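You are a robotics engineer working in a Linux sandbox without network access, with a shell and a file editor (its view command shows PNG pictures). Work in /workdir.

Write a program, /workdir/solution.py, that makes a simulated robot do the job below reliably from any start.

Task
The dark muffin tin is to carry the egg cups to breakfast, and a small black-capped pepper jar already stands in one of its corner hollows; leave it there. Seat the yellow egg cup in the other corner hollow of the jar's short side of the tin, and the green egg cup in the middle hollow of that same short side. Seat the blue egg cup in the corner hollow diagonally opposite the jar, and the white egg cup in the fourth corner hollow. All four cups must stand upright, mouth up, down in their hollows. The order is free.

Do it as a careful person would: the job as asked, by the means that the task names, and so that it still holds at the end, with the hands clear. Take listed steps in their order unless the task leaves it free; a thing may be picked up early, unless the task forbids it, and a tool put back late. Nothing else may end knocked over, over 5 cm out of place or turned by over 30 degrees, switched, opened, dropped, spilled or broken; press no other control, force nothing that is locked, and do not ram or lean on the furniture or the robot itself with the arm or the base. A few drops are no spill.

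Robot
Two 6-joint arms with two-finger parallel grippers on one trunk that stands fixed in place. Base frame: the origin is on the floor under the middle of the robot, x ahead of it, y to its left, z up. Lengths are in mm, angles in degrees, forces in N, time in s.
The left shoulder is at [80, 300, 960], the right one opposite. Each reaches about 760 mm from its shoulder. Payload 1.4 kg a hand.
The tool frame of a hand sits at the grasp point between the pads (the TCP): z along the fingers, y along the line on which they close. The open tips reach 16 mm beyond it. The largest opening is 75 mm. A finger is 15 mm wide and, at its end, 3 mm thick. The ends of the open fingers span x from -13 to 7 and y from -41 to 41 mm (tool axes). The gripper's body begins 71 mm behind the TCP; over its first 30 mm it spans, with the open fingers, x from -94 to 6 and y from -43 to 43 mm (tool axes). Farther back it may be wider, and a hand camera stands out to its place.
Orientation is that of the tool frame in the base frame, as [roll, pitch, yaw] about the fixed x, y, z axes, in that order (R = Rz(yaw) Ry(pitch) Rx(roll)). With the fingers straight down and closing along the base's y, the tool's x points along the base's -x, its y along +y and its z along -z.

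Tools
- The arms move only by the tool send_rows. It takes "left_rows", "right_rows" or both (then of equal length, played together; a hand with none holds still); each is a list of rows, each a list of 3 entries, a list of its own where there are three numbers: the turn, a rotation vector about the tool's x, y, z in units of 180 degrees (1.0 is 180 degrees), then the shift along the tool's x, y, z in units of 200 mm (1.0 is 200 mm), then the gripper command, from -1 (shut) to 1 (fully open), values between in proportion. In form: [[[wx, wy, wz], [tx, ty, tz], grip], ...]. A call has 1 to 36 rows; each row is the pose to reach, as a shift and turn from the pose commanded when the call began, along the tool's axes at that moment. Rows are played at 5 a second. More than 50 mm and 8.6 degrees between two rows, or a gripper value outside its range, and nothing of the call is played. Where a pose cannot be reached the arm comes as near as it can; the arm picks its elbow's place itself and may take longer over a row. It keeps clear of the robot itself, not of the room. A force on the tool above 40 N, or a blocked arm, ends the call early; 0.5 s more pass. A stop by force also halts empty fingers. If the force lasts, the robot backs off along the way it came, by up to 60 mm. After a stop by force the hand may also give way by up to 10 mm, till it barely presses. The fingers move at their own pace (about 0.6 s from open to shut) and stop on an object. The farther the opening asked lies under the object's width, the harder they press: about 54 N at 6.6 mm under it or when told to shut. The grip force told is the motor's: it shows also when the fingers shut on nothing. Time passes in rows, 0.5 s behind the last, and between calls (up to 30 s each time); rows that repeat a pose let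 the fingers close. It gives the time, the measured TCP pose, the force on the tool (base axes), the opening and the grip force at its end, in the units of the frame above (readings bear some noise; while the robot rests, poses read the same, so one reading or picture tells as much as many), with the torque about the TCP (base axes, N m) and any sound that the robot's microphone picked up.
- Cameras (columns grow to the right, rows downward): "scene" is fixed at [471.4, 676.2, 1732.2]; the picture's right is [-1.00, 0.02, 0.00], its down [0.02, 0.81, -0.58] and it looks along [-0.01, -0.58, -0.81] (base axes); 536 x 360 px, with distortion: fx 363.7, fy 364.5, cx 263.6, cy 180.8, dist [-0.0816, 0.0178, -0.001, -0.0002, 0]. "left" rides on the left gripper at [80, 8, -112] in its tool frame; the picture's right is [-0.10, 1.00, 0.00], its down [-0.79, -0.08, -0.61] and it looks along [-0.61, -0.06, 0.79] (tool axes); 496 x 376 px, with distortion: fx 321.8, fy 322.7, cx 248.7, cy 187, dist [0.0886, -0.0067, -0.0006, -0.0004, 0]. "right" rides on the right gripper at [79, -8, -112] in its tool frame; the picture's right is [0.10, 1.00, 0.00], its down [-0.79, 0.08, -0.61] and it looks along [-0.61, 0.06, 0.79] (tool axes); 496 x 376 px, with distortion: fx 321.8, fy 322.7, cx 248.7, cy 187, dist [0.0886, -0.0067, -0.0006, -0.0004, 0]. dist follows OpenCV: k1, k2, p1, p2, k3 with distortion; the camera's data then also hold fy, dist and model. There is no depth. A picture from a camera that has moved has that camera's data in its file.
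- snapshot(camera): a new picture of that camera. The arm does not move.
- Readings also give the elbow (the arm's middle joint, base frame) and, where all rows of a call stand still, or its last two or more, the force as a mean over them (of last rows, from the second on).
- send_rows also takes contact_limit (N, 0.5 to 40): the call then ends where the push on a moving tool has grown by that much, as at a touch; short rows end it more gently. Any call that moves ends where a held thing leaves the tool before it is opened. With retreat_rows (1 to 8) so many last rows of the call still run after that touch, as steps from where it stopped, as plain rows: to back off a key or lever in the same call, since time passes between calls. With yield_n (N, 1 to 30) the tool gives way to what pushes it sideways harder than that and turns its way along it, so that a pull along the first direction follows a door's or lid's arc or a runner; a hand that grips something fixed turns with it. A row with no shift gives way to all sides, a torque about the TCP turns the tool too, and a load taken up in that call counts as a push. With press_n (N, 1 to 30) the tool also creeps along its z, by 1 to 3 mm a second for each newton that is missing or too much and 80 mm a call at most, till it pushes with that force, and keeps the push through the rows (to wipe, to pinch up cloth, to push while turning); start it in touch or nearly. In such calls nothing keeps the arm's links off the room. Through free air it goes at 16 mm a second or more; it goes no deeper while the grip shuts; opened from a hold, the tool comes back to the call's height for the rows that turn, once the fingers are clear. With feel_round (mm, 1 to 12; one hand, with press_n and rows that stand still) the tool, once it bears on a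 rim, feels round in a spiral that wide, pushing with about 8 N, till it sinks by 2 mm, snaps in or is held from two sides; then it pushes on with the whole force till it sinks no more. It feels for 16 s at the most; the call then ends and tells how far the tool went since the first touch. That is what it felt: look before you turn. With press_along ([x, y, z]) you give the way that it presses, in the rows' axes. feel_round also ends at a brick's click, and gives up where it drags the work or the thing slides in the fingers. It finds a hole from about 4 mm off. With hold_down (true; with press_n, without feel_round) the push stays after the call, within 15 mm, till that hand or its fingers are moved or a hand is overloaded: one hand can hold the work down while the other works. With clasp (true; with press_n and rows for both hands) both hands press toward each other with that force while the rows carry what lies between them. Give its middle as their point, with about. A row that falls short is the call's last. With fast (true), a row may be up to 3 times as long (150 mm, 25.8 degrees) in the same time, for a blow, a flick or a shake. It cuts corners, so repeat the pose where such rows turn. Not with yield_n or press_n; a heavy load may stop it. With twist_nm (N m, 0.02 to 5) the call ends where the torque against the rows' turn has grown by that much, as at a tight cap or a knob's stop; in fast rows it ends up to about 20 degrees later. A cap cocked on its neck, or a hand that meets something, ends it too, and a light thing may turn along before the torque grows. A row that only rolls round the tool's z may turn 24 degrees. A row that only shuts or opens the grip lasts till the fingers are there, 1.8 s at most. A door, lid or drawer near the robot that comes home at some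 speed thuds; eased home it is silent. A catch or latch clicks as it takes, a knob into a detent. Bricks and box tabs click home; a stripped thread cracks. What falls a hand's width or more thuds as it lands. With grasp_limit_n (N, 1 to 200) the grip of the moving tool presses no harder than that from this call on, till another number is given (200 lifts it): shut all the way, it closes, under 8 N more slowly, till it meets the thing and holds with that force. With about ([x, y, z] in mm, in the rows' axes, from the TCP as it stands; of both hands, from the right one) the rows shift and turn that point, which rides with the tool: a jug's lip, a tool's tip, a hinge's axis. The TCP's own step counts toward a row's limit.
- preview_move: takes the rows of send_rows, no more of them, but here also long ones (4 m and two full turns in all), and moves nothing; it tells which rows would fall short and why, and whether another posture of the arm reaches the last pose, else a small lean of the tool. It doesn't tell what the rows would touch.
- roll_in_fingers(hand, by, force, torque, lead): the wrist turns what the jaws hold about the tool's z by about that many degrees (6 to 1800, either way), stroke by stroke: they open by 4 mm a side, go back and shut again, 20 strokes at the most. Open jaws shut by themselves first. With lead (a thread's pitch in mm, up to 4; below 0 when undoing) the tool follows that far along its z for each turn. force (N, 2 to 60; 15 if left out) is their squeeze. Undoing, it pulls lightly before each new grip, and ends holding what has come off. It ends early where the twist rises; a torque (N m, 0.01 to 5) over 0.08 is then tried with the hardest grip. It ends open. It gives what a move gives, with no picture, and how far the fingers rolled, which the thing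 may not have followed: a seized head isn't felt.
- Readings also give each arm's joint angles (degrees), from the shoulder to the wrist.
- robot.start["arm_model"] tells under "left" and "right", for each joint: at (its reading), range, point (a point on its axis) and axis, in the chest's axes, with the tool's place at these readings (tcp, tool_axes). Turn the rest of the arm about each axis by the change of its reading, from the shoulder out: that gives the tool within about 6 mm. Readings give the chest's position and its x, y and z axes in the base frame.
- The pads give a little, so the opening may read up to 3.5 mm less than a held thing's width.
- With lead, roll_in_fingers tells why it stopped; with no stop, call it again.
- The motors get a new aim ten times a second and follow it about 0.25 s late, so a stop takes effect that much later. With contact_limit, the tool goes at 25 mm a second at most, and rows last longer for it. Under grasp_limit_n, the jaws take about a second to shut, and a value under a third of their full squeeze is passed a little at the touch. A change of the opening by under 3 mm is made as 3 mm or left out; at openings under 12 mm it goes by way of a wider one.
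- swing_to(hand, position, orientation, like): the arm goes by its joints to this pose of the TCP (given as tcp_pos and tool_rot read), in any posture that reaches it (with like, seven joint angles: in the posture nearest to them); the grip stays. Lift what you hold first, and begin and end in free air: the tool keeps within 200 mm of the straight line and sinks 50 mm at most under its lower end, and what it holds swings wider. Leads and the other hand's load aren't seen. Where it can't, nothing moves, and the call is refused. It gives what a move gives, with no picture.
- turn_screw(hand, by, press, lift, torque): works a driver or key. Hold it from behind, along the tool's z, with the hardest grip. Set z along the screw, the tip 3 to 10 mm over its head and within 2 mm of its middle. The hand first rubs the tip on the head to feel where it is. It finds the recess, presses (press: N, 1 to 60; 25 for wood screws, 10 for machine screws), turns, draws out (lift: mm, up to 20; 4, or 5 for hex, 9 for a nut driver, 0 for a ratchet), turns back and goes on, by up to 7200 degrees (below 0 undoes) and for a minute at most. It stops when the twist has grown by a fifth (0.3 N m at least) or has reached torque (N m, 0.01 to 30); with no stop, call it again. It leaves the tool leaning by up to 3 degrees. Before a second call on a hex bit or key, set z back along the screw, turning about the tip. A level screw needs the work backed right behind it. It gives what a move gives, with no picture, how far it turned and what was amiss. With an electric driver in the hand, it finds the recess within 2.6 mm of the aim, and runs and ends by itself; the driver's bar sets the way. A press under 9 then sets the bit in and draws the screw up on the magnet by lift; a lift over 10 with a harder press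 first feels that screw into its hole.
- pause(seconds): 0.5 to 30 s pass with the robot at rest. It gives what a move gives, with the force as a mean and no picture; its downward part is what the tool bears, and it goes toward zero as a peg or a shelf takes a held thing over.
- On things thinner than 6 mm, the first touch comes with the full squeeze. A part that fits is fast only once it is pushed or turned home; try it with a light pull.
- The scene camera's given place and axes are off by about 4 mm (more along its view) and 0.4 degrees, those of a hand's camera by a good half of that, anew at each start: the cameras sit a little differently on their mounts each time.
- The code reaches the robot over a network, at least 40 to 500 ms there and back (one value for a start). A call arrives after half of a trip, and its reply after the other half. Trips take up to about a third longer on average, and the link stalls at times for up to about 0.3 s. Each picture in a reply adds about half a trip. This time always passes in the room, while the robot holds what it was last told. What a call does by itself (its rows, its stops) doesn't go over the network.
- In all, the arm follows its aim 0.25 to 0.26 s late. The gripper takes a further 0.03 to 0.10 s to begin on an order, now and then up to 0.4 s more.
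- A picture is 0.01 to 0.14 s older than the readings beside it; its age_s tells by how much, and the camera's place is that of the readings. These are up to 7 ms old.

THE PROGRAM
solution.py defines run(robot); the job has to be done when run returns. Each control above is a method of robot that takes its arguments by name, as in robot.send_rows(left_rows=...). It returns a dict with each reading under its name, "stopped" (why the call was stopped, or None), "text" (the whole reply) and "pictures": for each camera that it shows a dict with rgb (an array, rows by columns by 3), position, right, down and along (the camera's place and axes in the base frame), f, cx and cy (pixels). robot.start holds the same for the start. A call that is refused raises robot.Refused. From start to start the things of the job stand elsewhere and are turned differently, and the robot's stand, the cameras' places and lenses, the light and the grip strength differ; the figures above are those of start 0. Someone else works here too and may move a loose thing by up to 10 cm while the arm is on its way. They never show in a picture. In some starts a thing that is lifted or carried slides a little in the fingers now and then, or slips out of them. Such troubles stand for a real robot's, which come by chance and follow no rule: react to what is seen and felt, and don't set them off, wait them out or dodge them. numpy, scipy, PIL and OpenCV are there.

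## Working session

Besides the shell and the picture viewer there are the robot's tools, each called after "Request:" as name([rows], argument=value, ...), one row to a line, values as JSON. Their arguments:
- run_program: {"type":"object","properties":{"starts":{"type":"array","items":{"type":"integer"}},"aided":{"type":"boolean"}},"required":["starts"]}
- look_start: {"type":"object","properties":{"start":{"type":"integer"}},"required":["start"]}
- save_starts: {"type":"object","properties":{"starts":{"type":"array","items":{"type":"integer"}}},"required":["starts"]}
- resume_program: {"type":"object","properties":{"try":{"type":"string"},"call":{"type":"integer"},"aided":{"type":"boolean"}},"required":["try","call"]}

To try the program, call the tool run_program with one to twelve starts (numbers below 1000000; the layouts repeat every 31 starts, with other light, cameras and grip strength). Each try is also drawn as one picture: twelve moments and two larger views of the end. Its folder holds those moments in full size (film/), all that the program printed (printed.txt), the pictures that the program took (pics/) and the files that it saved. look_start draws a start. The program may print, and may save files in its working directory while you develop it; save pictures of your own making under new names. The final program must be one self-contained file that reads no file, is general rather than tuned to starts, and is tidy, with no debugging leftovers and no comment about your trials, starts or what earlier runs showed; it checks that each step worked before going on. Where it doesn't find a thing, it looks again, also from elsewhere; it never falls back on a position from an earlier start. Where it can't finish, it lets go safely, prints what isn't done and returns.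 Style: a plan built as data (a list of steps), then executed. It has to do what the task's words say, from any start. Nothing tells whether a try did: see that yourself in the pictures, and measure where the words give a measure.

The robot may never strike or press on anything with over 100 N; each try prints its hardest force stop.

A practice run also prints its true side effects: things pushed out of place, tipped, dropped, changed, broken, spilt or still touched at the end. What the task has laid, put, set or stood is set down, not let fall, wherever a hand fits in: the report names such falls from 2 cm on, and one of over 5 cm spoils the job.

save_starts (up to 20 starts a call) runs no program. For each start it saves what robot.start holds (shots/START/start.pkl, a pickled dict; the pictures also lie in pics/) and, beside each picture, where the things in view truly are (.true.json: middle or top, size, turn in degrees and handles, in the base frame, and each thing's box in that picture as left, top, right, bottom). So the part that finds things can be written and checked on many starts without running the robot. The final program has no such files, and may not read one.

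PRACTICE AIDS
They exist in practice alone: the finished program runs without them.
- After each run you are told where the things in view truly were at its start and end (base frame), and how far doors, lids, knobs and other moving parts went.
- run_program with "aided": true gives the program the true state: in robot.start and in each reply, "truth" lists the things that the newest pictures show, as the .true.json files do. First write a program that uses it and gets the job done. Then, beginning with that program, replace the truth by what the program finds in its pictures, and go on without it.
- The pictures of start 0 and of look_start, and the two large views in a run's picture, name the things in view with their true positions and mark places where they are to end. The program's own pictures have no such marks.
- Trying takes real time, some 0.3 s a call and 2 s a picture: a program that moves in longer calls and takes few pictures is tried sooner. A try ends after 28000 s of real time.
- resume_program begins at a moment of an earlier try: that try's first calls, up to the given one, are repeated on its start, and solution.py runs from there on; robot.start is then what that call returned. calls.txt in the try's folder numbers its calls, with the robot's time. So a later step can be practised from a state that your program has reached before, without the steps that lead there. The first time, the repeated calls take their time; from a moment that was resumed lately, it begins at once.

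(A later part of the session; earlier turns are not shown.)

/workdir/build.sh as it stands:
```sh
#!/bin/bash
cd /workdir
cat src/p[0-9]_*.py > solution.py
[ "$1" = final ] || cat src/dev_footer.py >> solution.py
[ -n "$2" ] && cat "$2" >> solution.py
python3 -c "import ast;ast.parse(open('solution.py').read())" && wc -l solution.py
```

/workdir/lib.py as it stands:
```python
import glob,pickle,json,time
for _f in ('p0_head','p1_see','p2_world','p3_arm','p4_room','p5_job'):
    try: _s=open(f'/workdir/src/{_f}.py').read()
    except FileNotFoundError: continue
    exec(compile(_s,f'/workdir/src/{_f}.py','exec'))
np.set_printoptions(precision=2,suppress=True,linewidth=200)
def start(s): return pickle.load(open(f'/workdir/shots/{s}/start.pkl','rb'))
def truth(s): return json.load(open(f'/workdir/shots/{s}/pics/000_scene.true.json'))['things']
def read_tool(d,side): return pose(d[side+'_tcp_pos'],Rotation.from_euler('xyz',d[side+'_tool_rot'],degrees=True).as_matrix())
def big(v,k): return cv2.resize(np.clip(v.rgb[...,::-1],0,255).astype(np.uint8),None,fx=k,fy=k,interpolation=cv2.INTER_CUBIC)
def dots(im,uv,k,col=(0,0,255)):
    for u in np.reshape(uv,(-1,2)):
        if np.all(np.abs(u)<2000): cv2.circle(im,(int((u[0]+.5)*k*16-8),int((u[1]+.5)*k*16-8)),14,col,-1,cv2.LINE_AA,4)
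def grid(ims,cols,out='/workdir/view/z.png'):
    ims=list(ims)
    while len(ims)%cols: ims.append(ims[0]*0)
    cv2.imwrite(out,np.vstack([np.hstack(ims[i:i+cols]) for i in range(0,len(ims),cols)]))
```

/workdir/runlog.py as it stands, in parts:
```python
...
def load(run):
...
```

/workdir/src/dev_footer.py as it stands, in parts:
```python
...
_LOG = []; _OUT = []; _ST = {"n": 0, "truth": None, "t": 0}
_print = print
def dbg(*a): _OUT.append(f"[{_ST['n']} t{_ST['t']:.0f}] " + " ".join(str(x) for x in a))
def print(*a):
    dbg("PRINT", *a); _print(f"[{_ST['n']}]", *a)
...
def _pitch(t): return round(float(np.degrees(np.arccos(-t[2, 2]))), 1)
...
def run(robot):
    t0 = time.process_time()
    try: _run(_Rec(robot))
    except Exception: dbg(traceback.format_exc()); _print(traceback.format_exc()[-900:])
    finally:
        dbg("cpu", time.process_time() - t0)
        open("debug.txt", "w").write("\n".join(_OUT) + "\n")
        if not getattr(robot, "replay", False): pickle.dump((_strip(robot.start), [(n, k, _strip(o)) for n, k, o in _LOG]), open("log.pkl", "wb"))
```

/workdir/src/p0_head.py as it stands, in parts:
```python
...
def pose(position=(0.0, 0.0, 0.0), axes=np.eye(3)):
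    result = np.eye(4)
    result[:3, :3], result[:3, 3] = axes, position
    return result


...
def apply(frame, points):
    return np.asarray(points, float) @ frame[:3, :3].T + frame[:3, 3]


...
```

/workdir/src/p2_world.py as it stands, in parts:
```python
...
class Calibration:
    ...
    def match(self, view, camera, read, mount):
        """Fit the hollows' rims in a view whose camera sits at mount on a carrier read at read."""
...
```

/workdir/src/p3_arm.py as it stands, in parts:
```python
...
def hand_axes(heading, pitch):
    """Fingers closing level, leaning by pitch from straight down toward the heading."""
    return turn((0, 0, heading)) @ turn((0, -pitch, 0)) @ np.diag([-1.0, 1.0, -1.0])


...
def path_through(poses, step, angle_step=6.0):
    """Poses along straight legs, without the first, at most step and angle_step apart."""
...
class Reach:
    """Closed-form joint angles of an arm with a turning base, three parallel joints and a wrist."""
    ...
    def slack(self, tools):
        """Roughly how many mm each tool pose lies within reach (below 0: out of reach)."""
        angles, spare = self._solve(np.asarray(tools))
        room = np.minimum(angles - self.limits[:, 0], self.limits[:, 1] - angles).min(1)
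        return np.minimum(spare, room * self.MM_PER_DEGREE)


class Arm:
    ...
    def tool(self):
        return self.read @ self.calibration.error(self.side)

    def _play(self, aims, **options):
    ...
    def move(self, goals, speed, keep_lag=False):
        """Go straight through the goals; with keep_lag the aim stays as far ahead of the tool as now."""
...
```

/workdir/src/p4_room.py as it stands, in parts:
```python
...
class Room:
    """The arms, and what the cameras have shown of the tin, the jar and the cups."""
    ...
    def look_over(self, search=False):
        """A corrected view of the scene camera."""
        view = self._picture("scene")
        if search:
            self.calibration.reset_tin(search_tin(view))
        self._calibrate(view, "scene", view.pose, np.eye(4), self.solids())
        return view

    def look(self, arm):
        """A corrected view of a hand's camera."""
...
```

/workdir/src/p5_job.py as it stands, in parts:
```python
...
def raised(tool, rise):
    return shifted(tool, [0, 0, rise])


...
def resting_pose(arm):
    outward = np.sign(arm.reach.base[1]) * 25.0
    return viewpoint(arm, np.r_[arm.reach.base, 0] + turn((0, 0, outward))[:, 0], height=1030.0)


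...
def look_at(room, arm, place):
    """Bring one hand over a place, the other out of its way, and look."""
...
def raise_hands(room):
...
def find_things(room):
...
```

Request:
run_program(starts=[0,1,3,4,5,6], aided=true)

```text
start 0: the program ran to its end; ended at 173 s after 114 calls; force stops 0; side effects: none; picture: runs/006_start0/film.png
truly, at the start (base frame, mm): egg cup middle [503.0, -50.0, 917.0], turned -158.0 degrees; muffin tin top [643.0, 60.0, 899.0], turned -90.0 degrees; egg cup middle [693.0, 395.0, 917.0], turned -11.0 degrees; muffin tin top [560.0, 300.0, 899.0], turned -90.0 degrees; egg cup middle [520.0, 430.0, 917.0], turned -79.0 degrees; muffin tin top [477.0, 300.0, 899.0], turned -90.0 degrees; egg cup middle [630.0, -43.0, 917.0], turned -53.0 degrees; muffin tin top [477.0, 60.0, 899.0], turned -90.0 degrees; probe thermometer middle [502.0, -381.0, 904.0], turned -160.0 degrees; muffin tin middle [560.0, 180.0, 911.0], turned -90.0 degrees; top cutlery drawer middle [595.0, 375.0, 796.0], slid to 0.0 (shut 0.0, open 410.0); top utensil drawer middle [595.0, -205.0, 796.0], slid to 0.0 (shut 0.0, open 410.0); pepper jar middle [643.0, 300.0, 941.0], turned -90.0 degrees; middle cutlery drawer middle [570.0, 375.0, 588.0], slid to 0.0 (shut 0.0, open 410.0); middle utensil drawer middle [570.0, -205.0, 588.0], slid to 0.0 (shut 0.0, open 410.0); kettle switch middle [703.0, -138.0, 933.0], turned to 0.0 degrees (shut 0.0, open 14.0)
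truly, at the end (base frame, mm): egg cup middle [503.0, -50.0, 917.0], turned -158.0 degrees; muffin tin top [649.0, 67.0, 899.0], turned -89.0 degrees; egg cup middle [733.0, 454.0, 917.0], turned -10.0 degrees; muffin tin top [560.0, 305.0, 899.0], turned -89.0 degrees; egg cup middle [475.0, 302.0, 921.0], turned -94.0 degrees; muffin tin top [477.0, 303.0, 899.0], turned -89.0 degrees; egg cup middle [482.0, 64.0, 921.0], turned -46.0 degrees; muffin tin top [482.0, 63.0, 899.0], turned -89.0 degrees; thermometer button middle [466.0, -282.0, 917.0], slid to -0.0 (shut 0.0, open 5.0); probe thermometer middle [502.0, -381.0, 904.0], turned -160.0 degrees; cooker front left knob middle [380.0, -570.0, 857.0], turned to 180.0 degrees (shut 180.0, open 0.0); cooker back left knob middle [380.0, -674.0, 857.0], turned to 180.0 degrees (shut 180.0, open 0.0); muffin tin middle [563.0, 185.0, 911.0], turned -89.0 degrees; pepper jar middle [644.0, 307.0, 941.0], turned -88.0 degrees; top cutlery drawer middle [595.0, 375.0, 796.0], slid to 0.0 (shut 0.0, open 410.0); cooker back right knob middle [380.0, -777.0, 857.0], turned to 180.0 degrees (shut 180.0, open 0.0)
truly, parts that move: top cutlery drawer slides from 0 (shut) to 410 (open) mm: 0 at the start, 0 to 0 on the way, 0 at the end; top utensil drawer slides from 0 (shut) to 410 (open) mm: 0 at the start, 0 to 0 on the way, 0 at the end; middle cutlery drawer slides from 0 (shut) to 410 (open) mm: 0 at the start, 0 to 0 on the way, 0 at the end; middle utensil drawer slides from 0 (shut) to 410 (open) mm: 0 at the start, 0 to 0 on the way, 0 at the end; kettle switch turns from 0 (shut) to 14 (open) degrees: 0 at the start, 0 to 0 on the way, 0 at the end; cooker back right knob turns from 180 (shut) to 0 (open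) degrees: 180 at the start, 180 to 180 on the way, 180 at the end; cooker front left knob turns from 180 (shut) to 0 (open) degrees: 180 at the start, 180 to 180 on the way, 180 at the end; cooker back left knob turns from 180 (shut) to 0 (open) degrees: 180 at the start, 180 to 180 on the way, 180 at the end
[40] seat the green cup: the green cup has moved
[40] seat the green cup: no hand can take the green cup to its hollow
[40] seat the green cup: no hand can take the green cup to its hollow
[52] seat the white cup: the white cup is out of sight
[64] seat the white cup: the white cup is out of sight
[78] seat the white cup: the white cup is out of sight

start 1: the program ran to its end; ended at 162 s after 124 calls; force stops 0; side effects: none; picture: runs/006_start1/film.png
truly, at the start (base frame, mm): egg cup middle [501.0, -209.0, 917.0], turned -56.0 degrees; muffin tin top [593.0, -90.0, 899.0], turned -90.0 degrees; egg cup middle [610.0, 239.0, 917.0], turned 178.0 degrees; muffin tin top [510.0, 150.0, 899.0], turned -90.0 degrees; egg cup middle [477.0, 264.0, 917.0], turned -18.0 degrees; muffin tin top [427.0, 150.0, 899.0], turned -90.0 degrees; egg cup middle [583.0, -204.0, 917.0], turned -179.0 degrees; muffin tin top [427.0, -90.0, 899.0], turned -90.0 degrees; thermometer button middle [416.0, -432.0, 917.0], slid to -0.0 (shut 0.0, open 5.0); probe thermometer middle [452.0, -531.0, 904.0], turned -160.0 degrees; top utensil drawer middle [545.0, -355.0, 796.0], slid to 0.0 (shut 0.0, open 410.0); top cutlery drawer middle [545.0, 225.0, 796.0], slid to 0.0 (shut 0.0, open 410.0); kettle switch middle [653.0, -288.0, 933.0], turned to 0.0 degrees (shut 0.0, open 14.0); middle utensil drawer middle [520.0, -355.0, 588.0], slid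 to 0.0 (shut 0.0, open 410.0); pepper jar middle [593.0, 150.0, 941.0], turned -90.0 degrees; middle cutlery drawer middle [520.0, 225.0, 588.0], slid to 0.0 (shut 0.0, open 410.0)
truly, at the end (base frame, mm): egg cup middle [590.0, -88.0, 921.0], turned -42.0 degrees; muffin tin top [590.0, -89.0, 899.0], turned -90.0 degrees; egg cup middle [504.0, 151.0, 921.0], turned -163.0 degrees; muffin tin top [505.0, 151.0, 899.0], turned -90.0 degrees; egg cup middle [420.0, 150.0, 921.0], turned -35.0 degrees; muffin tin top [422.0, 150.0, 899.0], turned -90.0 degrees; egg cup middle [422.0, -89.0, 921.0], turned -158.0 degrees; muffin tin top [423.0, -90.0, 899.0], turned -90.0 degrees; thermometer button middle [416.0, -432.0, 917.0], slid to -0.0 (shut 0.0, open 5.0); probe thermometer middle [452.0, -531.0, 904.0], turned -160.0 degrees; top utensil drawer middle [545.0, -355.0, 796.0], slid to 0.0 (shut 0.0, open 410.0); cooker front left knob middle [330.0, -720.0, 857.0], turned to 180.0 degrees (shut 180.0, open 0.0); top cutlery drawer middle [545.0, 225.0, 796.0], slid to 0.0 (shut 0.0, open 410.0); kettle switch middle [653.0, -288.0, 933.0], turned to 0.0 degrees (shut 0.0, open 14.0); pepper jar middle [588.0, 151.0, 941.0], turned -90.0 degrees
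truly, parts that move: thermometer button slides from 0 (shut) to 5 (open) mm: -0 at the start, -0 to -0 on the way, -0 at the end; top utensil drawer slides from 0 (shut) to 410 (open) mm: 0 at the start, 0 to 0 on the way, 0 at the end; top cutlery drawer slides from 0 (shut) to 410 (open) mm: 0 at the start, 0 to 0 on the way, 0 at the end; kettle switch turns from 0 (shut) to 14 (open) degrees: 0 at the start, 0 to 0 on the way, 0 at the end; middle utensil drawer slides from 0 (shut) to 410 (open) mm: 0 at the start, 0 to 0 on the way, 0 at the end; middle cutlery drawer slides from 0 (shut) to 410 (open) mm: 0 at the start, 0 to 0 on the way, 0 at the end; compost bucket handle turns from 0 (shut) to 170 (open) degrees: -0 at the start, -0 to -0 on the way, -0 at the end; kettle lid turns from 0 (shut) to 82 (open) degrees: -0 at the start, -0 to -0 on the way, -0 at the end

start 3: the program ran to its end; ended at 180 s after 161 calls; force stops 0; side effects: none; picture: runs/006_start3/film.png
truly, at the start (base frame, mm): egg cup middle [499.0, -295.0, 917.0], turned -43.0 degrees; muffin tin top [643.0, -190.0, 899.0], turned -90.0 degrees; egg cup middle [632.0, 177.0, 917.0], turned -120.0 degrees; muffin tin top [560.0, 50.0, 899.0], turned -90.0 degrees; egg cup middle [486.0, 155.0, 917.0], turned 16.0 degrees; muffin tin top [477.0, 50.0, 899.0], turned -90.0 degrees; egg cup middle [672.0, -299.0, 917.0], turned -5.0 degrees; muffin tin top [477.0, -190.0, 899.0], turned -90.0 degrees; probe thermometer middle [502.0, -631.0, 904.0], turned -160.0 degrees; top utensil drawer middle [595.0, -455.0, 796.0], slid to 0.0 (shut 0.0, open 410.0); muffin tin middle [560.0, -70.0, 911.0], turned -90.0 degrees; top cutlery drawer middle [595.0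, 125.0, 796.0], slid to 0.0 (shut 0.0, open 410.0); kettle switch middle [703.0, -388.0, 933.0], turned to 0.0 degrees (shut 0.0, open 14.0); middle utensil drawer middle [570.0, -455.0, 588.0], slid to 0.0 (shut 0.0, open 410.0); pepper jar middle [643.0, 50.0, 941.0], turned -90.0 degrees; middle cutlery drawer middle [570.0, 125.0, 588.0], slid to 0.0 (shut 0.0, open 410.0)
truly, at the end (base frame, mm): egg cup middle [650.0, -185.0, 921.0], turned -31.0 degrees; muffin tin top [649.0, -187.0, 899.0], turned -88.0 degrees; egg cup middle [558.0, 53.0, 921.0], turned -145.0 degrees; muffin tin top [559.0, 51.0, 899.0], turned -88.0 degrees; egg cup middle [475.0, 49.0, 921.0], turned 6.0 degrees; muffin tin top [476.0, 49.0, 899.0], turned -88.0 degrees; egg cup middle [481.0, -191.0, 921.0], turned 14.0 degrees; muffin tin top [482.0, -191.0, 899.0], turned -88.0 degrees; thermometer button middle [466.0, -532.0, 917.0], slid to -0.0 (shut 0.0, open 5.0); probe thermometer middle [502.0, -631.0, 904.0], turned -160.0 degrees; top utensil drawer middle [595.0, -455.0, 796.0], slid to 0.0 (shut 0.0, open 410.0)
truly, parts that move: top utensil drawer slides from 0 (shut) to 410 (open) mm: 0 at the start, 0 to 0 on the way, 0 at the end; top cutlery drawer slides from 0 (shut) to 410 (open) mm: 0 at the start, 0 to 0 on the way, 0 at the end; kettle switch turns from 0 (shut) to 14 (open) degrees: 0 at the start, 0 to 0 on the way, 0 at the end; middle utensil drawer slides from 0 (shut) to 410 (open) mm: 0 at the start, 0 to 0 on the way, 0 at the end; middle cutlery drawer slides from 0 (shut) to 410 (open) mm: 0 at the start, 0 to 0 on the way, 0 at the end; thermometer button slides from 0 (shut) to 5 (open) mm: -0 at the start, -0 to -0 on the way, -0 at the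 end; compost bucket handle turns from 0 (shut) to 170 (open) degrees: -0 at the start, -0 to -0 on the way, -0 at the end; kettle lid turns from 0 (shut) to 82 (open) degrees: -0 at the start, -0 to -0 on the way, -0 at the end
[54] seat the green cup: the left arm was stopped: stopped in row 4 (left hand): the held thing left the tool; the commanded pose is now the measured one
[130] seat the white cup: the white cup is not seen in its hollow

start 4: the program ran to its end; ended at 236 s after 160 calls; force stops 0; side effects: none; picture: runs/006_start4/film.png
truly, at the start (base frame, mm): egg cup middle [497.0, -308.0, 917.0], turned -19.0 degrees; muffin tin top [643.0, -190.0, 899.0], turned -90.0 degrees; egg cup middle [592.0, 154.0, 917.0], turned 48.0 degrees; muffin tin top [560.0, 50.0, 899.0], turned -90.0 degrees; egg cup middle [452.0, 165.0, 917.0], turned -45.0 degrees; muffin tin top [477.0, 50.0, 899.0], turned -90.0 degrees; egg cup middle [624.0, -290.0, 917.0], turned -36.0 degrees; muffin tin top [477.0, -190.0, 899.0], turned -90.0 degrees; top utensil drawer middle [595.0, -455.0, 796.0], slid to 0.0 (shut 0.0, open 410.0); muffin tin middle [560.0, -70.0, 911.0], turned -90.0 degrees; top cutlery drawer middle [595.0, 125.0, 796.0], slid to 0.0 (shut 0.0, open 410.0); kettle switch middle [703.0, -388.0, 933.0], turned to 0.0 degrees (shut 0.0, open 14.0); pepper jar middle [643.0, 50.0, 941.0], turned -90.0 degrees; middle utensil drawer middle [570.0, -455.0, 588.0], slid to 0.0 (shut 0.0, open 410.0); middle cutlery drawer middle [570.0, 125.0, 588.0], slid to 0.0 (shut 0.0, open 410.0)
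truly, at the end (base frame, mm): egg cup middle [609.0, -203.0, 921.0], turned -9.0 degrees; muffin tin top [611.0, -204.0, 899.0], turned -93.0 degrees; egg cup middle [542.0, 39.0, 921.0], turned 39.0 degrees; muffin tin top [540.0, 40.0, 899.0], turned -93.0 degrees; egg cup middle [456.0, 45.0, 921.0], turned -57.0 degrees; muffin tin top [457.0, 44.0, 899.0], turned -93.0 degrees; egg cup middle [445.0, -194.0, 921.0], turned 31.0 degrees; muffin tin top [444.0, -196.0, 899.0], turned -93.0 degrees; thermometer button middle [466.0, -532.0, 917.0], slid to -0.0 (shut 0.0, open 5.0); probe thermometer middle [502.0, -631.0, 904.0], turned -160.0 degrees; top utensil drawer middle [595.0, -455.0, 796.0], slid to 0.0 (shut 0.0, open 410.0); muffin tin middle [534.0, -80.0, 911.0], turned -93.0 degrees
truly, parts that move: top utensil drawer slides from 0 (shut) to 410 (open) mm: 0 at the start, 0 to 0 on the way, 0 at the end; top cutlery drawer slides from 0 (shut) to 410 (open) mm: 0 at the start, 0 to 0 on the way, 0 at the end; kettle switch turns from 0 (shut) to 14 (open) degrees: 0 at the start, 0 to 0 on the way, 0 at the end; middle utensil drawer slides from 0 (shut) to 410 (open) mm: 0 at the start, 0 to 0 on the way, 0 at the end; middle cutlery drawer slides from 0 (shut) to 410 (open) mm: 0 at the start, 0 to 0 on the way, 0 at the end; compost bucket handle turns from 0 (shut) to 170 (open) degrees: -0 at the start, -0 to -0 on the way, -0 at the end; thermometer button slides from 0 (shut) to 5 (open) mm: -0 at the start, -0 to -0 on the way, -0 at the end; kettle lid turns from 0 (shut) to 82 (open) degrees: -0 at the start, -0 to -0 on the way, -0 at the end
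[42] seat the green cup: the green cup has moved
[107] seat the white cup: the white cup is not seen in its hollow
[113] seat the white cup: the white cup is out of sight
[119] seat the white cup: the white cup is out of sight
[154] seat the blue cup: the right arm was stopped: stopped in row 5 (right hand): the arm was blocked; the commanded pose is now the measured one
[158] seat the blue cup: the blue cup is not found
[159] seat the blue cup: the blue cup is not found

start 5: the program ran to its end; ended at 184 s after 136 calls; force stops 0; side effects: none; picture: runs/006_start5/film.png
truly, at the start (base frame, mm): egg cup middle [553.0, -301.0, 917.0], turned -16.0 degrees; muffin tin top [643.0, -190.0, 899.0], turned -90.0 degrees; egg cup middle [627.0, 176.0, 917.0], turned -98.0 degrees; muffin tin top [560.0, 50.0, 899.0], turned -90.0 degrees; egg cup middle [510.0, 166.0, 917.0], turned -174.0 degrees; muffin tin top [477.0, 50.0, 899.0], turned -90.0 degrees; egg cup middle [638.0, -292.0, 917.0], turned -81.0 degrees; muffin tin top [477.0, -190.0, 899.0], turned -90.0 degrees; probe thermometer middle [502.0, -631.0, 904.0], turned -160.0 degrees; top utensil drawer middle [595.0, -455.0, 796.0], slid to 0.0 (shut 0.0, open 410.0); muffin tin middle [560.0, -70.0, 911.0], turned -90.0 degrees; top cutlery drawer middle [595.0, 125.0, 796.0], slid to 0.0 (shut 0.0, open 410.0); kettle switch middle [703.0, -388.0, 933.0], turned to 0.0 degrees (shut 0.0, open 14.0); pepper jar middle [643.0, 50.0, 941.0], turned -90.0 degrees; middle utensil drawer middle [570.0, -455.0, 588.0], slid to 0.0 (shut 0.0, open 410.0); middle cutlery drawer middle [570.0, 125.0, 588.0], slid to 0.0 (shut 0.0, open 410.0)
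truly, at the end (base frame, mm): egg cup middle [646.0, -189.0, 921.0], turned -5.0 degrees; muffin tin top [644.0, -190.0, 899.0], turned -90.0 degrees; egg cup middle [557.0, 49.0, 921.0], turned -113.0 degrees; muffin tin top [559.0, 49.0, 899.0], turned -90.0 degrees; egg cup middle [474.0, 49.0, 921.0], turned 172.0 degrees; muffin tin top [476.0, 49.0, 899.0], turned -90.0 degrees; egg cup middle [479.0, -193.0, 921.0], turned -67.0 degrees; muffin tin top [477.0, -191.0, 899.0], turned -90.0 degrees; thermometer button middle [466.0, -532.0, 917.0], slid to -0.0 (shut 0.0, open 5.0); probe thermometer middle [502.0, -631.0, 904.0], turned -160.0 degrees; top utensil drawer middle [595.0, -455.0, 796.0], slid to 0.0 (shut 0.0, open 410.0); kettle switch middle [703.0, -388.0, 933.0], turned to 0.0 degrees (shut 0.0, open 14.0)
truly, parts that move: top utensil drawer slides from 0 (shut) to 410 (open) mm: 0 at the start, 0 to 0 on the way, 0 at the end; top cutlery drawer slides from 0 (shut) to 410 (open) mm: 0 at the start, 0 to 0 on the way, 0 at the end; kettle switch turns from 0 (shut) to 14 (open) degrees: 0 at the start, 0 to 0 on the way, 0 at the end; middle utensil drawer slides from 0 (shut) to 410 (open) mm: 0 at the start, 0 to 0 on the way, 0 at the end; middle cutlery drawer slides from 0 (shut) to 410 (open) mm: 0 at the start, 0 to 0 on the way, 0 at the end; kettle lid turns from 0 (shut) to 82 (open) degrees: -0 at the start, -0 to -0 on the way, -0 at the end; thermometer button slides from 0 (shut) to 5 (open) mm: -0 at the start, -0 to -0 on the way, -0 at the end

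start 6: the program ran to its end; ended at 149 s after 124 calls; force stops 0; side effects: none; picture: runs/006_start6/film.png
truly, at the start (base frame, mm): egg cup middle [541.0, -277.0, 917.0], turned 15.0 degrees; muffin tin top [643.0, -140.0, 899.0], turned -90.0 degrees; egg cup middle [637.0, 213.0, 917.0], turned -42.0 degrees; muffin tin top [560.0, 100.0, 899.0], turned -90.0 degrees; egg cup middle [538.0, 236.0, 917.0], turned 124.0 degrees; muffin tin top [477.0, 100.0, 899.0], turned -90.0 degrees; egg cup middle [663.0, -257.0, 917.0], turned -120.0 degrees; muffin tin top [477.0, -140.0, 899.0], turned -90.0 degrees; top utensil drawer middle [595.0, -405.0, 796.0], slid to 0.0 (shut 0.0, open 410.0); top cutlery drawer middle [595.0, 175.0, 796.0], slid to 0.0 (shut 0.0, open 410.0); muffin tin middle [560.0, -20.0, 911.0], turned -90.0 degrees; pepper jar middle [643.0, 100.0, 941.0], turned -90.0 degrees; kettle switch middle [703.0, -338.0, 933.0], turned to 0.0 degrees (shut 0.0, open 14.0); middle utensil drawer middle [570.0, -405.0, 588.0], slid to 0.0 (shut 0.0, open 410.0); middle cutlery drawer middle [570.0, 175.0, 588.0], slid to 0.0 (shut 0.0, open 410.0)
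truly, at the end (base frame, mm): egg cup middle [643.0, -142.0, 921.0], turned 40.0 degrees; muffin tin top [643.0, -140.0, 899.0], turned -90.0 degrees; egg cup middle [717.0, 185.0, 917.0], turned -41.0 degrees; muffin tin top [560.0, 100.0, 899.0], turned -90.0 degrees; egg cup middle [475.0, 100.0, 921.0], turned 108.0 degrees; muffin tin top [476.0, 100.0, 899.0], turned -90.0 degrees; egg cup middle [475.0, -142.0, 921.0], turned -106.0 degrees; muffin tin top [476.0, -140.0, 899.0], turned -90.0 degrees; thermometer button middle [466.0, -482.0, 917.0], slid to -0.0 (shut 0.0, open 5.0); probe thermometer middle [502.0, -581.0, 904.0], turned -160.0 degrees; top utensil drawer middle [595.0, -405.0, 796.0], slid to 0.0 (shut 0.0, open 410.0); cooker front left knob middle [380.0, -770.0, 857.0], turned to 180.0 degrees (shut 180.0, open 0.0)
truly, parts that move: top utensil drawer slides from 0 (shut) to 410 (open) mm: 0 at the start, 0 to 0 on the way, 0 at the end; top cutlery drawer slides from 0 (shut) to 410 (open) mm: 0 at the start, 0 to 0 on the way, 0 at the end; kettle switch turns from 0 (shut) to 14 (open) degrees: 0 at the start, 0 to 0 on the way, 0 at the end; middle utensil drawer slides from 0 (shut) to 410 (open) mm: 0 at the start, 0 to 0 on the way, 0 at the end; middle cutlery drawer slides from 0 (shut) to 410 (open) mm: 0 at the start, 0 to 0 on the way, 0 at the end; kettle lid turns from 0 (shut) to 82 (open) degrees: -0 at the start, -0 to -0 on the way, -0 at the end; thermometer button slides from 0 (shut) to 5 (open) mm: -0 at the start, -0 to -0 on the way, -0 at the end; cooker front left knob turns from 180 (shut) to 0 (open) degrees: 180 at the start, 180 to 180 on the way, 180 at the end
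[40] seat the green cup: the green cup has moved
[42] seat the green cup: no hand can take the green cup to its hollow
[42] seat the green cup: no hand can take the green cup to its hollow
[58] seat the white cup: the right arm was stopped: stopped in row 4 (right hand): the held thing left the tool; the commanded pose is now the measured one
```

```bash
cd /workdir && ls -la runs/006_start3 | head -12; cat > ev.py <<'E'
import sys,glob,pickle,numpy as np
np.set_printoptions(precision=0,suppress=True,linewidth=200)
for d in sorted(glob.glob(f'/workdir/runs/{sys.argv[1]}*')):
    st,L=pickle.load(open(d+'/log.pkl','rb')); print(d)
    last=None;ln=0
    for n,(name,kw,o) in enumerate(L,1):
        t=o.get('truth')
        if not t: continue
        t=t['things'] if isinstance(t,dict) else t
        tops=[x for x in t if x['name']=='muffin tin' and 'top' in x]
        if len(tops)==4:
            p=np.array([x['top'][:2] for x in tops])
            if last is not None and np.abs(p-last).max()>1.1: print(f'   calls {ln}..{n} tin moved',(p-last).tolist(), 'load',o.get('view',{}).get('load'))
            last=p;ln=n
E
python3 ev.py 006
```

```text
total 1772
drwxr-xr-x  4 agent agent    4096 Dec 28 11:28 .
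drwxr-xr-x 11 agent agent    4096 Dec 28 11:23 ..
-rw-r--r--  1 agent agent    3290 Jan  1  1970 calls.txt
-rw-r--r--  1 agent agent   29030 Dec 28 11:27 debug.txt
drwxr-xr-x  2 agent agent    4096 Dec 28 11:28 film
-rw-r--r--  1 agent agent 1697065 Jan  1  1970 film.png
drwxr-xr-x  2 agent agent    4096 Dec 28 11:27 pics
-rw-r--r--  1 agent agent     220 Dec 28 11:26 printed.txt
-rw-r--r--  1 agent agent   56612 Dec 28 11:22 solution.pyTraceback (most recent call last):
  File "/workdir/ev.py", line 4, in <module>
    st,L=pickle.load(open(d+'/log.pkl','rb')); print(d)
                     ~~~~^^^^^^^^^^^^^^^^^^^
FileNotFoundError: [Errno 2] No such file or directory: '/workdir/runs/006_start0/log.pkl'
```

```bash
cd /workdir && sed -i 's/if not getattr(robot, "replay", False):/if type(robot).__name__ != "Replay":/' src/dev_footer.py && ls runs/006_start3/pics | head -12; cat > ev.py <<'E'
import sys,glob,re,numpy as np
for d in sorted(glob.glob(f'/workdir/runs/{sys.argv[1]}*')):
    print(d); last=None; plays=[]
    for l in open(d+'/debug.txt'):
        if ' play ' in l: plays.append(l.strip())
        if 'GRIP' in l: grip=l.split('GRIP')[1].split('twist')[0]
        m=re.match(r'\[(\d+) .*look (\w+) sup ([\d.]+) n (\d+) tin \[(.*?)\]',l)
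        if m:
            t=np.array(m[5].split(),float)
            if last is not None and (np.abs(t-last)[:2].max()>2.2 and int(m[1])>8 or float(m[3])<.6): print('  ',m[1],m[2],m[3],m[4],(t-last).round(1),grip,plays[-1][:75] if plays else '')
            last=t
E
python3 ev.py 006
```

```text
000_left.json
000_left.png
000_right.json
000_right.png
000_scene.json
000_scene.png
004_scene.json
004_scene.png
007_left.json
007_left.png
011_left.json
011_left.png
/workdir/runs/006_start0
   24 left 0.91 301 [-3.   1.8 -0.1]  yellow left 21.0  [23 t37] play l 11 tool [475.7 298.5 970.8] p 15.4 lag [ 0.8 -1.8  6.1] w 4
/workdir/runs/006_start1
   21 left 0.94 272 [ 2.9 -1.1  0. ]  yellow left 18.0  [20 t30] play l 10 tool [426.5 155.3 975.4] p 12.7 lag [-1.  -2.1  5.3] w 4
/workdir/runs/006_start3
   58 scene 0.47 652 [0. 0. 0.]  green left 45.0  [56 t64] play l 7 tool [ 584.3  184.7 1013.8] p 44.1 lag [-2.5  0.3  5.1] w
/workdir/runs/006_start4
   107 right 0.31 179 [0. 0. 0.]  white right 42.0  [106 t152] play r 7 tool [ 586.5 -208.   975.8] p 42.2 lag [-2.2  1.7  7. ]
   109 right 0.32 403 [0. 0. 0.]  white right 42.0  [108 t155] play r 6 tool [ 484.3 -225.  1041. ] p 18.4 lag [ 0.8  1.2 -1. ]
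   113 right 0.44 311 [0. 0. 0.]  white right 57.0  [112 t162] play r 2 tool [ 568.9 -239.3  976.3] p 57.1 lag [-0.6 -0.8 -5.4]
   115 right 0.33 415 [0. 0. 0.]  white right 57.0  [114 t167] play r 10 tool [ 464.9 -230.1 1042.5] p 18.5 lag [-0.5  1.3 -2.5
   119 right 0.59 294 [ 0.  -2.1 -0.1]  white right 57.0  [118 t174] play r 2 tool [ 564.5 -239.3  978.3] p 57.3 lag [ 0.2 -0.4 -6.5]
   121 right 0.28 239 [0. 0. 0.]  blue right 39.0  [120 t179] play r 10 tool [ 475.7 -296.1 1041.1] p 18.5 lag [ 0.8  0.7 -1.1
   126 right 0.58 48 [-2.1 -1.1 -0.1]  blue right 36.0  [125 t185] play r 2 tool [ 574.4 -301.3  976.3] p 35.7 lag [ 2.5 -1.1 -0.2]
   153 right 0.58 270 [0.7 0.5 0. ]  blue right 36.0  [152 t224] play r 6 tool [ 491.9 -184.7  967.9] p 42.0 lag [-64.8 -28.8 -70
   158 scene 0.46 578 [0. 0. 0.]  blue right 36.0  [156 t231] play r 7 tool [ 442.1 -198.8 1008.8] p 52.3 lag [1.3 1.6 6.6] w 
   159 scene 0.46 584 [0. 0. 0.]  blue right 36.0  [156 t231] play r 7 tool [ 442.1 -198.8 1008.8] p 52.3 lag [1.3 1.6 6.6] w 
/workdir/runs/006_start5
/workdir/runs/006_start6
   48 right 0.92 213 [2.6 1.  0. ]  white right 48.0  [47 t63] play r 6 tool [ 484.  -275.   982.8] p 48.1 lag [ 0.4 -1.  -3.6] w
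   79 right 0.80 147 [-0.6 -2.9  0.1]  white right 48.0  [78 t98] play r 13 tool [ 644.4 -139.5  998.5] p 51.8 lag [ 1.8  2.5 -3.3] 
```

```bash
cd /workdir && grep -v "fit" runs/006_start4/debug.txt | sed -n '/^\[140 /,/^\[158 /p' | cut -c1-330; echo; sed -n '/^\[50 /,/^\[60 /p' runs/006_start3/debug.txt | cut -c1-600; echo;  sed -n '/^\[56 /,/^\[63 /p' runs/006_start6/debug.txt | grep -v "err \[.*[0-9][0-9][0-9]\." | cut -c1-600
```

```text
[140 t204] play r 4 tool [ 618.7 -289.8  951. ] p 32.6 lag [-15.4  -0.7 -21.1] w 42.5 F [-7.5, 0.1, -0.3] 24.4
[141 t206] play r 5 tool [ 615.  -290.8  956.2] p 32.0 lag [2.  0.7 6.7] w 42.5 F [1.6, 0.3, -0.9] 24.5
[142 t208] play r 5 tool [ 632.3 -289.6  984. ] p 37.5 lag [1.3 1.  7. ] w 42.5 F [-2.8, -0.4, -2.9] 24.7
[143 t208] look right norims tin [558.1 -77.6  89.1] err [-7.2 -4.1 -4.2  1.5  0.  -0.5]
[143 t208]   held rim [ 7.1 -0.8  0.9] axis 33.2 1.2 off seat [155.5 -94.1  36.8]
[144 t212] play r 14 tool [ 478.5 -197.3  988.7] p 36.4 lag [-0.1  3.3  5.6] w 42.5 F [4.0, -0.2, 2.1] 24.4
[145 t212] look right sup 0.64 n 261 tin [556.4 -76.2  88.8] err [-15.4  -5.1   2.8   1.2   0.7  -2.3]
[145 t212]   held rim [ 6.9 -0.6  1.1] axis 33.4 1.5 off seat [14.4 -2.9 40.5]
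[146 t214] play r 3 tool [ 474.9 -192.9  988. ] p 36.1 lag [-0.3  3.   5. ] w 42.5 F [6.0, 1.0, 1.3] 25.0
[147 t216] play r 5 tool [ 475.  -191.4  982. ] p 38.8 lag [ -1.    1.2 -15.5] w 42.2 F [0.4, -1.0, 10.0] 23.7
[148 t216] look right sup 0.68 n 282 tin [556.3 -75.9  88.7] err [-15.8  -5.4   3.5   1.1   0.6  -2.4]
[148 t216]   held rim [ 7.2 -0.7  0.8] axis 33.4 1.6 off seat [ 2.   1.4 34.2]
[149 t218] play r 3 tool [ 478.  -190.7  981.3] p 39.8 lag [ -4.6  -0.9 -34.6] w 41.8 F [-4.6, -2.3, 12.9] 21.6
[150 t220] play r 3 tool [ 497.5 -181.9  970.6] p 42.2 lag [-28.  -11.7 -42.9] w 37.7 F [-2.0, -0.3, 8.9] 25.0
[151 t222] play r 4 tool [ 493.2 -183.6  969. ] p 40.7 lag [-47.  -20.8 -50. ] w 37.7 F [2.0, 2.5, 9.4] 24.9
[152 t224] play r 6 tool [ 491.9 -184.7  967.9] p 42.0 lag [-64.8 -28.8 -70.8] w 37.7 F [-0.8, 2.1, 13.9] 25.2
[153 t224] look right sup 0.58 n 270 tin [557.  -75.4  88.7] err [-18.4  -4.5   2.9   0.8   0.2  -2. ]
[153 t224]   held rim [  2.7   0.2 -10.5] axis 45.2 5.9 off seat [12.2  6.2 33.7]
[154 t227] TEXT time_s: 226.9
left_tcp_pos: [270.4, 404.4, 1030.2]
left_tool_rot: [178.0, 18.6, -156.9]
left_ft_force: [0.2, 0.5, -0.3]
left_wrist_torque: [0.0, 0.0, -0.01]
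left_gripper_width: 56.2
left_finger_force: 0.1
left_joint angles: [-25.2, -14.6, 0.0, 105.5, 70.4, 91.3, -2.0]
left_elbow: [18.1, 280.0, 1215.0]
right_tcp_pos: [484.9, -177.8, 963.0]
right_tool_rot: [165.5, 54.9, -175.6]
right_ft_force: [-0.9, 0.3, 1.1]
right_wrist_torque: [0.07, -0.12, 0.02]
right_gripper_width: 37.4
right_finger_force: 22.8
right_joint angles: [12.7, 2.9, 0.0, 121.9, -0.5, 82.4, 4.8]
right_elbow: [93.1, -292.9, 1224.3]
right joints allow a turn about the tool's z of: [110.0, -120.0]
chest position: [-0.1, -0.1, 959.9]
[154 t227] PRINT seat the blue cup: the right arm was stopped: stopped in row 5 (right hand): the arm was blocked; the commanded pose is now the measured one
[155 t228] play r 2 tool [ 495.7 -181.7  970.9] p 54.4 lag [3.6 1.4 4.6] w 62.2 F [-2.2, -0.4, 1.3] 0.0
[156 t231] play r 7 tool [ 442.1 -198.8 1008.8] p 52.3 lag [1.3 1.6 6.6] w 62.2 F [1.6, 1.0, 0.7] 0.0
[157 t231] look right sup 0.63 n 482 tin [555.6 -76.6  88.4] err [-14.3  -6.5   3.1   1.    1.1  -2.2]
[158 t231] look scene sup 0.46 n 578 tin [555.6 -76.6  88.4] err [-2.6  1.5  0.2 -0.3 -0.2  0.1]

[50 t55] play l 2 tool [635.5 172.5 932.4] p 44.7 lag [-0.3 -1.7  5.3] w 62.4 F [1.5, 0.1, -0.5] 0.1
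[51 t56] play l 2 tool [636.6 174.3 934.8] p 44.8 lag [-0.3 -2.8  5.2] w 62.4 F [8.9, -1.9, 0.6] 0.1
[52 t58] play l 2 tool [636.2 173.  934.3] p 44.8 lag [-0.  -1.5  5.7] w 42.1 F [2.0, -0.1, 0.2] 23.4
[53 t58] look left norims tin [566.  -70.1  90.1] err [-6.2 -3.6 -2.4  0.1 -2.6  0.9]
[53 t58]   fit [639.1 172.1 917.1] lean 1.6 score 0.96 view 0.89 true [632.0, 176.0, 917.0] tilt 0 err [ 7.1 -3.9  0.1]
[53 t58]   held rim [-3.6 -0.4 -1. ] axis 43.2 -0.4 off seat [ 73.3 122.2  -3.9]
[54 t60] TEXT time_s: 60.1
left_tcp_pos: [633.0, 176.2, 967.6]
left_tool_rot: [-179.2, 41.9, 169.1]
left_ft_force: [-8.6, 1.1, -3.3]
left_wrist_torque: [-0.02, -0.05, -0.08]
left_gripper_width: 26.2
left_finger_force: 0.2
left_joint angles: [12.1, 45.4, 0.0, 51.4, 41.3, 90.0, 0.9]
left_elbow: [262.9, 255.9, 1145.1]
right_tcp_pos: [267.9, -397.1, 1029.5]
right_tool_rot: [-179.9, 17.5, 154.7]
right_ft_force: [0.3, -0.6, 0.2]
right_wrist_torque: [-0.01, 0.0, 0.01]
right_gripper_width: 75.0
right_finger_force: 0.0
right_joint angles: [-24.9, -14.6, 0.0, 105.4, 71.7, 90.2, 0.4]
right_elbow: [17.9, -280.1, 1214.9]
left joints allow a turn about the tool's z of: [120.0, -120.0]
chest position: [0.1, 0.0, 960.2]

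[54 t60] PRINT seat the green cup: the left arm was stopped: stopped in row 4 (left hand): the held thing left the tool; the commanded pose is now the measured one
[55 t62] play l 2 tool [635.6 173.5 974. ] p 44.6 lag [-0.3 -1.3 -0.4] w 61.9 F [-0.1, -0.1, 0.5] 0.0
[56 t64] play l 7 tool [ 584.3  184.7 1013.8] p 44.1 lag [-2.5  0.3  5.1] w 61.9 F [6.6, -0.8, 1.1] 0.2
[57 t64] look left sup 0.83 n 81 tin [566.  -70.3  90. ] err [-6.2 -2.3 -2.6 -0.2 -2.6  0.9]
[58 t64] look scene sup 0.47 n 652 tin [566.  -70.3  90. ] err [-3.7  1.4 -1.5 -0.2 -0.3  0.1]
[58 t64]   fit [636.6 186.8 916.9] lean 0.0 score 0.71 view 1.00 true [632.0, 187.0, 917.0] tilt 0 err [ 4.6 -0.2 -0.1]
[58 t64]   fit [636.7 186.8 916.8] lean 0.0 score 0.71 view 1.00 true [632.0, 187.0, 917.0] tilt 0 err [ 4.7 -0.2 -0.2]
[58 t64] GRIP green left 42.0 twist [44.5 46.9 46.6 -0.  -0. ]
[59 t67] play l 5 tool [ 489.   214.5 1041.1] p 21.5 lag [ 0.4  1.2 -1. ] w 61.9 F [-10.0, 0.6, -5.9] 0.0
[60 t67] look left sup 0.80 n 216 tin [566.2 -70.4  90. ] err [-6.3 -2.5 -2.2 -0.1 -2.6  1.1]

[56 t72] play r 2 tool [ 542.1 -274.4  933.3] p 48.3 lag [-1.1  0.5 -4.7] w 41.9 F [1.7, 0.7, 2.0] 22.2
[57 t72] look right sup 0.96 n 113 tin [563.1 -15.8  89.9] err [-5.   4.1 -6.7  1.3 -2.5 -4.5]
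[57 t72]   fit [ 544.9 -273.8  916.9] lean 2.6 score 0.62 view 0.89 true [541.0, -278.0, 917.0] tilt 0 err [ 3.9  4.2 -0.1]
[57 t72]   held rim [-5.1  0.3 -1.7] axis 45.8 0.2 off seat [-100.9 -137.8   -4.1]
[58 t74] TEXT time_s: 74.4
left_tcp_pos: [271.2, 393.5, 1026.1]
left_tool_rot: [177.4, 16.3, -156.2]
left_ft_force: [0.4, -0.8, 0.2]
left_wrist_torque: [0.01, -0.01, -0.04]
left_gripper_width: 62.1
left_finger_force: 0.1
left_joint angles: [-22.0, -13.3, 0.0, 105.1, 72.0, 93.1, 1.7]
left_elbow: [22.0, 285.0, 1217.1]
right_tcp_pos: [541.5, -277.3, 954.3]
right_tool_rot: [174.1, 44.1, 177.0]
right_ft_force: [-2.2, 0.4, -1.0]
right_wrist_torque: [0.0, -0.09, -0.11]
right_gripper_width: 12.7
right_finger_force: 0.1
right_joint angles: [1.4, 17.5, 0.0, 98.8, 19.4, 87.1, 3.2]
right_elbow: [160.1, -298.0, 1211.9]
right joints allow a turn about the tool's z of: [110.0, -120.0]
chest position: [0.0, -0.2, 960.1]

[58 t74] PRINT seat the white cup: the right arm was stopped: stopped in row 4 (right hand): the held thing left the tool; the commanded pose is now the measured one
[59 t76] play r 2 tool [ 540.5 -273.   963.1] p 46.9 lag [-0.1 -0.9 -0.2] w 61.8 F [-0.2, -0.4, 1.3] 0.0
[60 t78] play r 7 tool [ 489.1 -275.5 1008.6] p 47.3 lag [-3.6 -0.8 -0.5] w 61.8 F [4.7, -0.1, 0.3] 0.1
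[61 t78] look right sup 0.91 n 181 tin [563.  -15.8  89.8] err [-5.2  3.6 -6.8  1.5 -2.5 -4.5]
[62 t78] look scene sup 0.86 n 654 tin [563.1 -15.6  89.8] err [-0.1  0.3 -3.1 -0.2  0.2  0.2]
[62 t78]   fit [ 539.2 -272.8  916.9] lean 0.0 score 0.81 view 1.00 true [537.0, -278.0, 917.0] tilt 0 err [ 2.2  5.2 -0.1]
[62 t78]   fit [ 539.  -272.9  917. ] lean 0.0 score 0.81 view 1.00 true [537.0, -278.0, 917.0] tilt 0 err [ 2.   5.1 -0. ]
[62 t78] GRIP white right 48.0 twist [15.8 94.3 22.   0.   0. ]
[63 t81] play r 6 tool [ 387.4 -281.  1038.1] p 18.4 lag [ 1.8 -0.4  2. ] w 61.8 F [-5.7, 0.2, -4.5] 0.0
```

```bash
cd /workdir && sed -n '/^\[96 /,/^\[108 /p' runs/006_start4/debug.txt | cut -c1-170; echo; sed -n '/^\[20 /,/^\[32 /p' runs/006_start1/debug.txt | cut -c1-170 | grep -v held; ls runs/006_start4/pics | grep right.png | tr '\n' ' '
```

```text
[96 t139] play r 2 tool [ 635.9 -195.   972.1] p 41.4 lag [ 0.9  3.3 -2.4] w 43.3 F [-11.2, -2.8, -4.0] 21.1
[97 t140] play r 2 tool [ 637.7 -195.2  973.6] p 41.7 lag [0.1 2.6 0.9] w 43.3 F [-1.5, -0.6, -0.6] 21.6
[98 t142] play r 5 tool [ 636.4 -195.   942.9] p 41.4 lag [0.6 1.7 8.8] w 43.3 F [8.1, 2.0, 1.1] 21.1
[99 t142] look right sup 0.93 n 117 tin [560.1 -74.   89.3] err [ 3.  -1.9 -0.4  0.4  0.5 -1.4]
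[99 t142]   held rim [-6.   0.2 -1.5] axis 39.2 0.2 off seat [-1.3  1.2  4.4]
[100 t144] play r 2 tool [ 636.9 -196.1  948.4] p 42.0 lag [ 1.3  1.9 11.9] w 43.3 F [4.9, 1.3, -0.5] 20.7
[101 t146] play r 2 tool [ 636.6 -195.9  948.6] p 41.9 lag [ 1.9  1.9 14.2] w 43.3 F [-0.7, -0.2, -2.1] 21.2
[102 t147] play r 3 tool [ 637.7 -195.5  939.8] p 42.2 lag [ 1.5  1.5 10.4] w 43.3 F [7.5, 0.7, 1.7] 21.4
[103 t147] look right sup 0.89 n 114 tin [560.2 -74.4  89.3] err [ 3.3 -1.4 -0.4  0.4  0.6 -1.4]
[103 t147]   held rim [-6.   0.2 -1.5] axis 39.2 0.2 off seat [-0.2  1.3  2.4]
[104 t149] play r 2 tool [ 638.2 -195.8  937.3] p 42.6 lag [0.9 0.9 9.2] w 43.3 F [6.8, 0.8, 1.1] 21.2
[105 t150] play r 2 tool [ 638.6 -196.9  937.7] p 42.8 lag [0.5 2.  8.8] w 52.2 F [7.3, 1.3, 1.2] 0.0
[106 t152] play r 7 tool [ 586.5 -208.   975.8] p 42.2 lag [-2.2  1.7  7. ] w 56.2 F [6.6, 0.7, 1.1] 0.1
[107 t152] look right sup 0.31 n 179 tin [560.2 -74.4  89.3] err [ 3.3 -1.4 -0.4  0.4  0.6 -1.4]
[107 t152]   fit [ 632.8 -197.3  911.1] lean 5.8 score 0.62 view 0.39 true [607.0, -204.0, 921.0] tilt 0 err [25.8  6.7 -9.9]
[107 t152] PRINT seat the white cup: the white cup is not seen in its hollow
[107 t152] GRIP white right 42.0 twist [43.  50.7 44.3  0.   0. ]
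[108 t155] play r 6 tool [ 484.3 -225.  1041. ] p 18.4 lag [ 0.8  1.2 -1. ] w 56.2 F [-10.2, -1.5, -6.7] 0.0

[20 t30] play l 10 tool [426.5 155.3 975.4] p 12.7 lag [-1.  -2.1  5.3] w 42.5 F [4.7, -2.1, 1.2] 23.1
[21 t30] look left sup 0.94 n 272 tin [513.2  31.4  90. ] err [-2.2 -0.5  0.3  0.8 -2.3  0. ]
[21 t30]   fit [430.8 151.1 955.7] lean 4.3 score 0.95 view 0.85 true [427.0, 150.0, 956.0] tilt 5 err [ 3.8  1.1 -0.3]
[22 t32] play l 2 tool [427.5 152.9 978.6] p 13.7 lag [-0.8 -2.2  5.7] w 42.5 F [1.4, -1.3, -2.5] 23.4
[23 t33] play l 5 tool [427.5 151.4 956. ] p 13.9 lag [-0.1 -1.3  3.2] w 42.5 F [3.8, -1.6, 1.9] 23.6
[24 t33] look left sup 0.96 n 249 tin [513.4  31.3  90. ] err [-2.6 -0.7  0.1  0.7 -2.3  0.1]
[24 t33]   fit [430.6 150.  938.1] lean 2.5 score 0.97 view 0.84 true [426.0, 149.0, 938.0] tilt 4 err [4.6 1.  0.1]
[25 t35] play l 2 tool [428.4 152.5 954.7] p 13.8 lag [-0.8 -1.5  1.7] w 42.5 F [-0.6, -1.1, 0.8] 22.8
[26 t36] play l 4 tool [427.7 151.  943.3] p 14.0 lag [-0.2 -0.2 -3. ] w 42.5 F [4.5, -0.6, 1.6] 23.0
[27 t36] look left sup 0.94 n 191 tin [513.5  31.5  90. ] err [-2.3 -1.2 -0.2  0.7 -2.3  0.2]
[27 t36]   fit [432.  148.8 923.7] lean 1.2 score 0.97 view 0.69 true [426.0, 148.0, 925.0] tilt 4 err [ 6.   0.8 -1.3]
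[28 t38] play l 2 tool [427.2 152.6 940.5] p 13.2 lag [-1.   0.3 -3.4] w 42.5 F [-3.7, 1.4, -1.0] 23.8
[29 t39] play l 2 tool [427.3 153.1 940.7] p 13.1 lag [-1.1 -0.2 -3.6] w 53.3 F [-3.5, 0.3, 0.4] 0.0
[30 t41] play l 7 tool [380.6 173.2 983.8] p 13.2 lag [-4.3  0.4  1.9] w 56.6 F [3.0, -0.7, 1.1] 0.1
[31 t41] look left sup 0.97 n 278 tin [513.6  31.6  90.1] err [-2.6 -0.8 -0.3  0.7 -2.4  0.2]
[31 t41]   fit [428.3 151.2 921.6] lean 0.9 score 0.93 view 0.73 true [424.0, 149.0, 921.0] tilt 0 err [4.3 2.2 0.6]
[31 t41] GRIP green left 39.0 twist [ 41.4  50.   54.8 -20.8 -27.9]
[32 t44] play l 5 tool [ 457.4  261.7 1041.8] p 18.2 lag [ 0.5 -0.4 -1.8] w 56.6 F [3.7, -2.3, 2.3] 0.1
000_right.png 096_right.png 099_right.png 103_right.png 106_right.png 110_right.png 113_right.png 116_right.png 121_right.png 126_right.png 131_right.png 133_right.png 138_right.png 140_right.png 145_right.png 147_right.png 153_right.png 156_right.png 162_right.png 167_right.png 172_right.png 174_right.png 178_right.png 183_right.png 188_right.png 
```

```bash
cd /workdir && cat > src/x_cam.py <<'E'

def _run(robot):
    room = Room(robot); raise_hands(room); find_things(room); arm = room.arms[0]
    look_at(room, arm, np.array([520., 150, 917])); room.look(arm)
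    for pitch in (52, 60, 70, 80, 90):
        ax = hand_axes(0, pitch); cam = ax @ [80, 0, -112]
        top = pose([570, 285, 895 + 50 - cam[2]], ax)
        arm.move([raised(top, 25), top], 120)
        room.look(arm); room.look_over()
        low = max(895 - 25 - cam[2], 895 + 20)
        try:
            arm._play(path_through([arm.aim, raised(arm.aim, low - top[2, 3])], 4)[:36], contact_limit=8)
        except Trouble as e: dbg(str(e)[:150])
        arm._play(np.array([arm.aim] * 2)); room.look(arm); room.look_over()
        c = apply(arm.tool, arm.mount[:3, 3]); _print(pitch, "tool", arm.tool[:3, 3], _pitch(arm.tool), "camera above counter", c[2] - 895, _LOG[-3][2]["left_ft_force"], _LOG[-4][2]["stopped"])
        arm.move([raised(top, 25)], 100)
    arm.move([pose([480, 300, 1040], hand_axes(0, 45)), resting_pose(arm)], 150)
E
./build.sh dev src/x_cam.py; python3 -c "
from lib import *
d=start(2);m=d['arm_model']['left'];print(np.array(m['range']));r=Reach(m,np.array(d['chest position']));print(r.links,r.wrist,r.shoulder,r.limits)
for p in (45,50,55,60,65,70,80,90):
    R=np.arange(500,800.);print(p,[R[r.slack([pose([60+x,300,z],hand_axes(0,p)) for x in R])>0].max() for z in (939,980)])
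"
```

```text
1268 solution.py
[[-148.  173.]
 [ -88.  118.]
 [   0.    0.]
 [   2.  175.]
 [ -88.   88.]
 [   2.  178.]
 [-118.  118.]]
[264.02 252.31  73.99] [ -44.03   -0.   -166.3 ] [ 20. 960.] [[ -88.02  117.98]
 [   -inf  161.27]
 [ -74.26  101.74]
 [ -88.     88.  ]
 [-118.    118.  ]]
45 [np.float64(642.0), np.float64(625.0)]
50 [np.float64(664.0), np.float64(648.0)]
55 [np.float64(684.0), np.float64(670.0)]
60 [np.float64(703.0), np.float64(690.0)]
65 [np.float64(721.0), np.float64(709.0)]
70 [np.float64(736.0), np.float64(726.0)]
80 [np.float64(761.0), np.float64(754.0)]
90 [np.float64(776.0), np.float64(772.0)]
```

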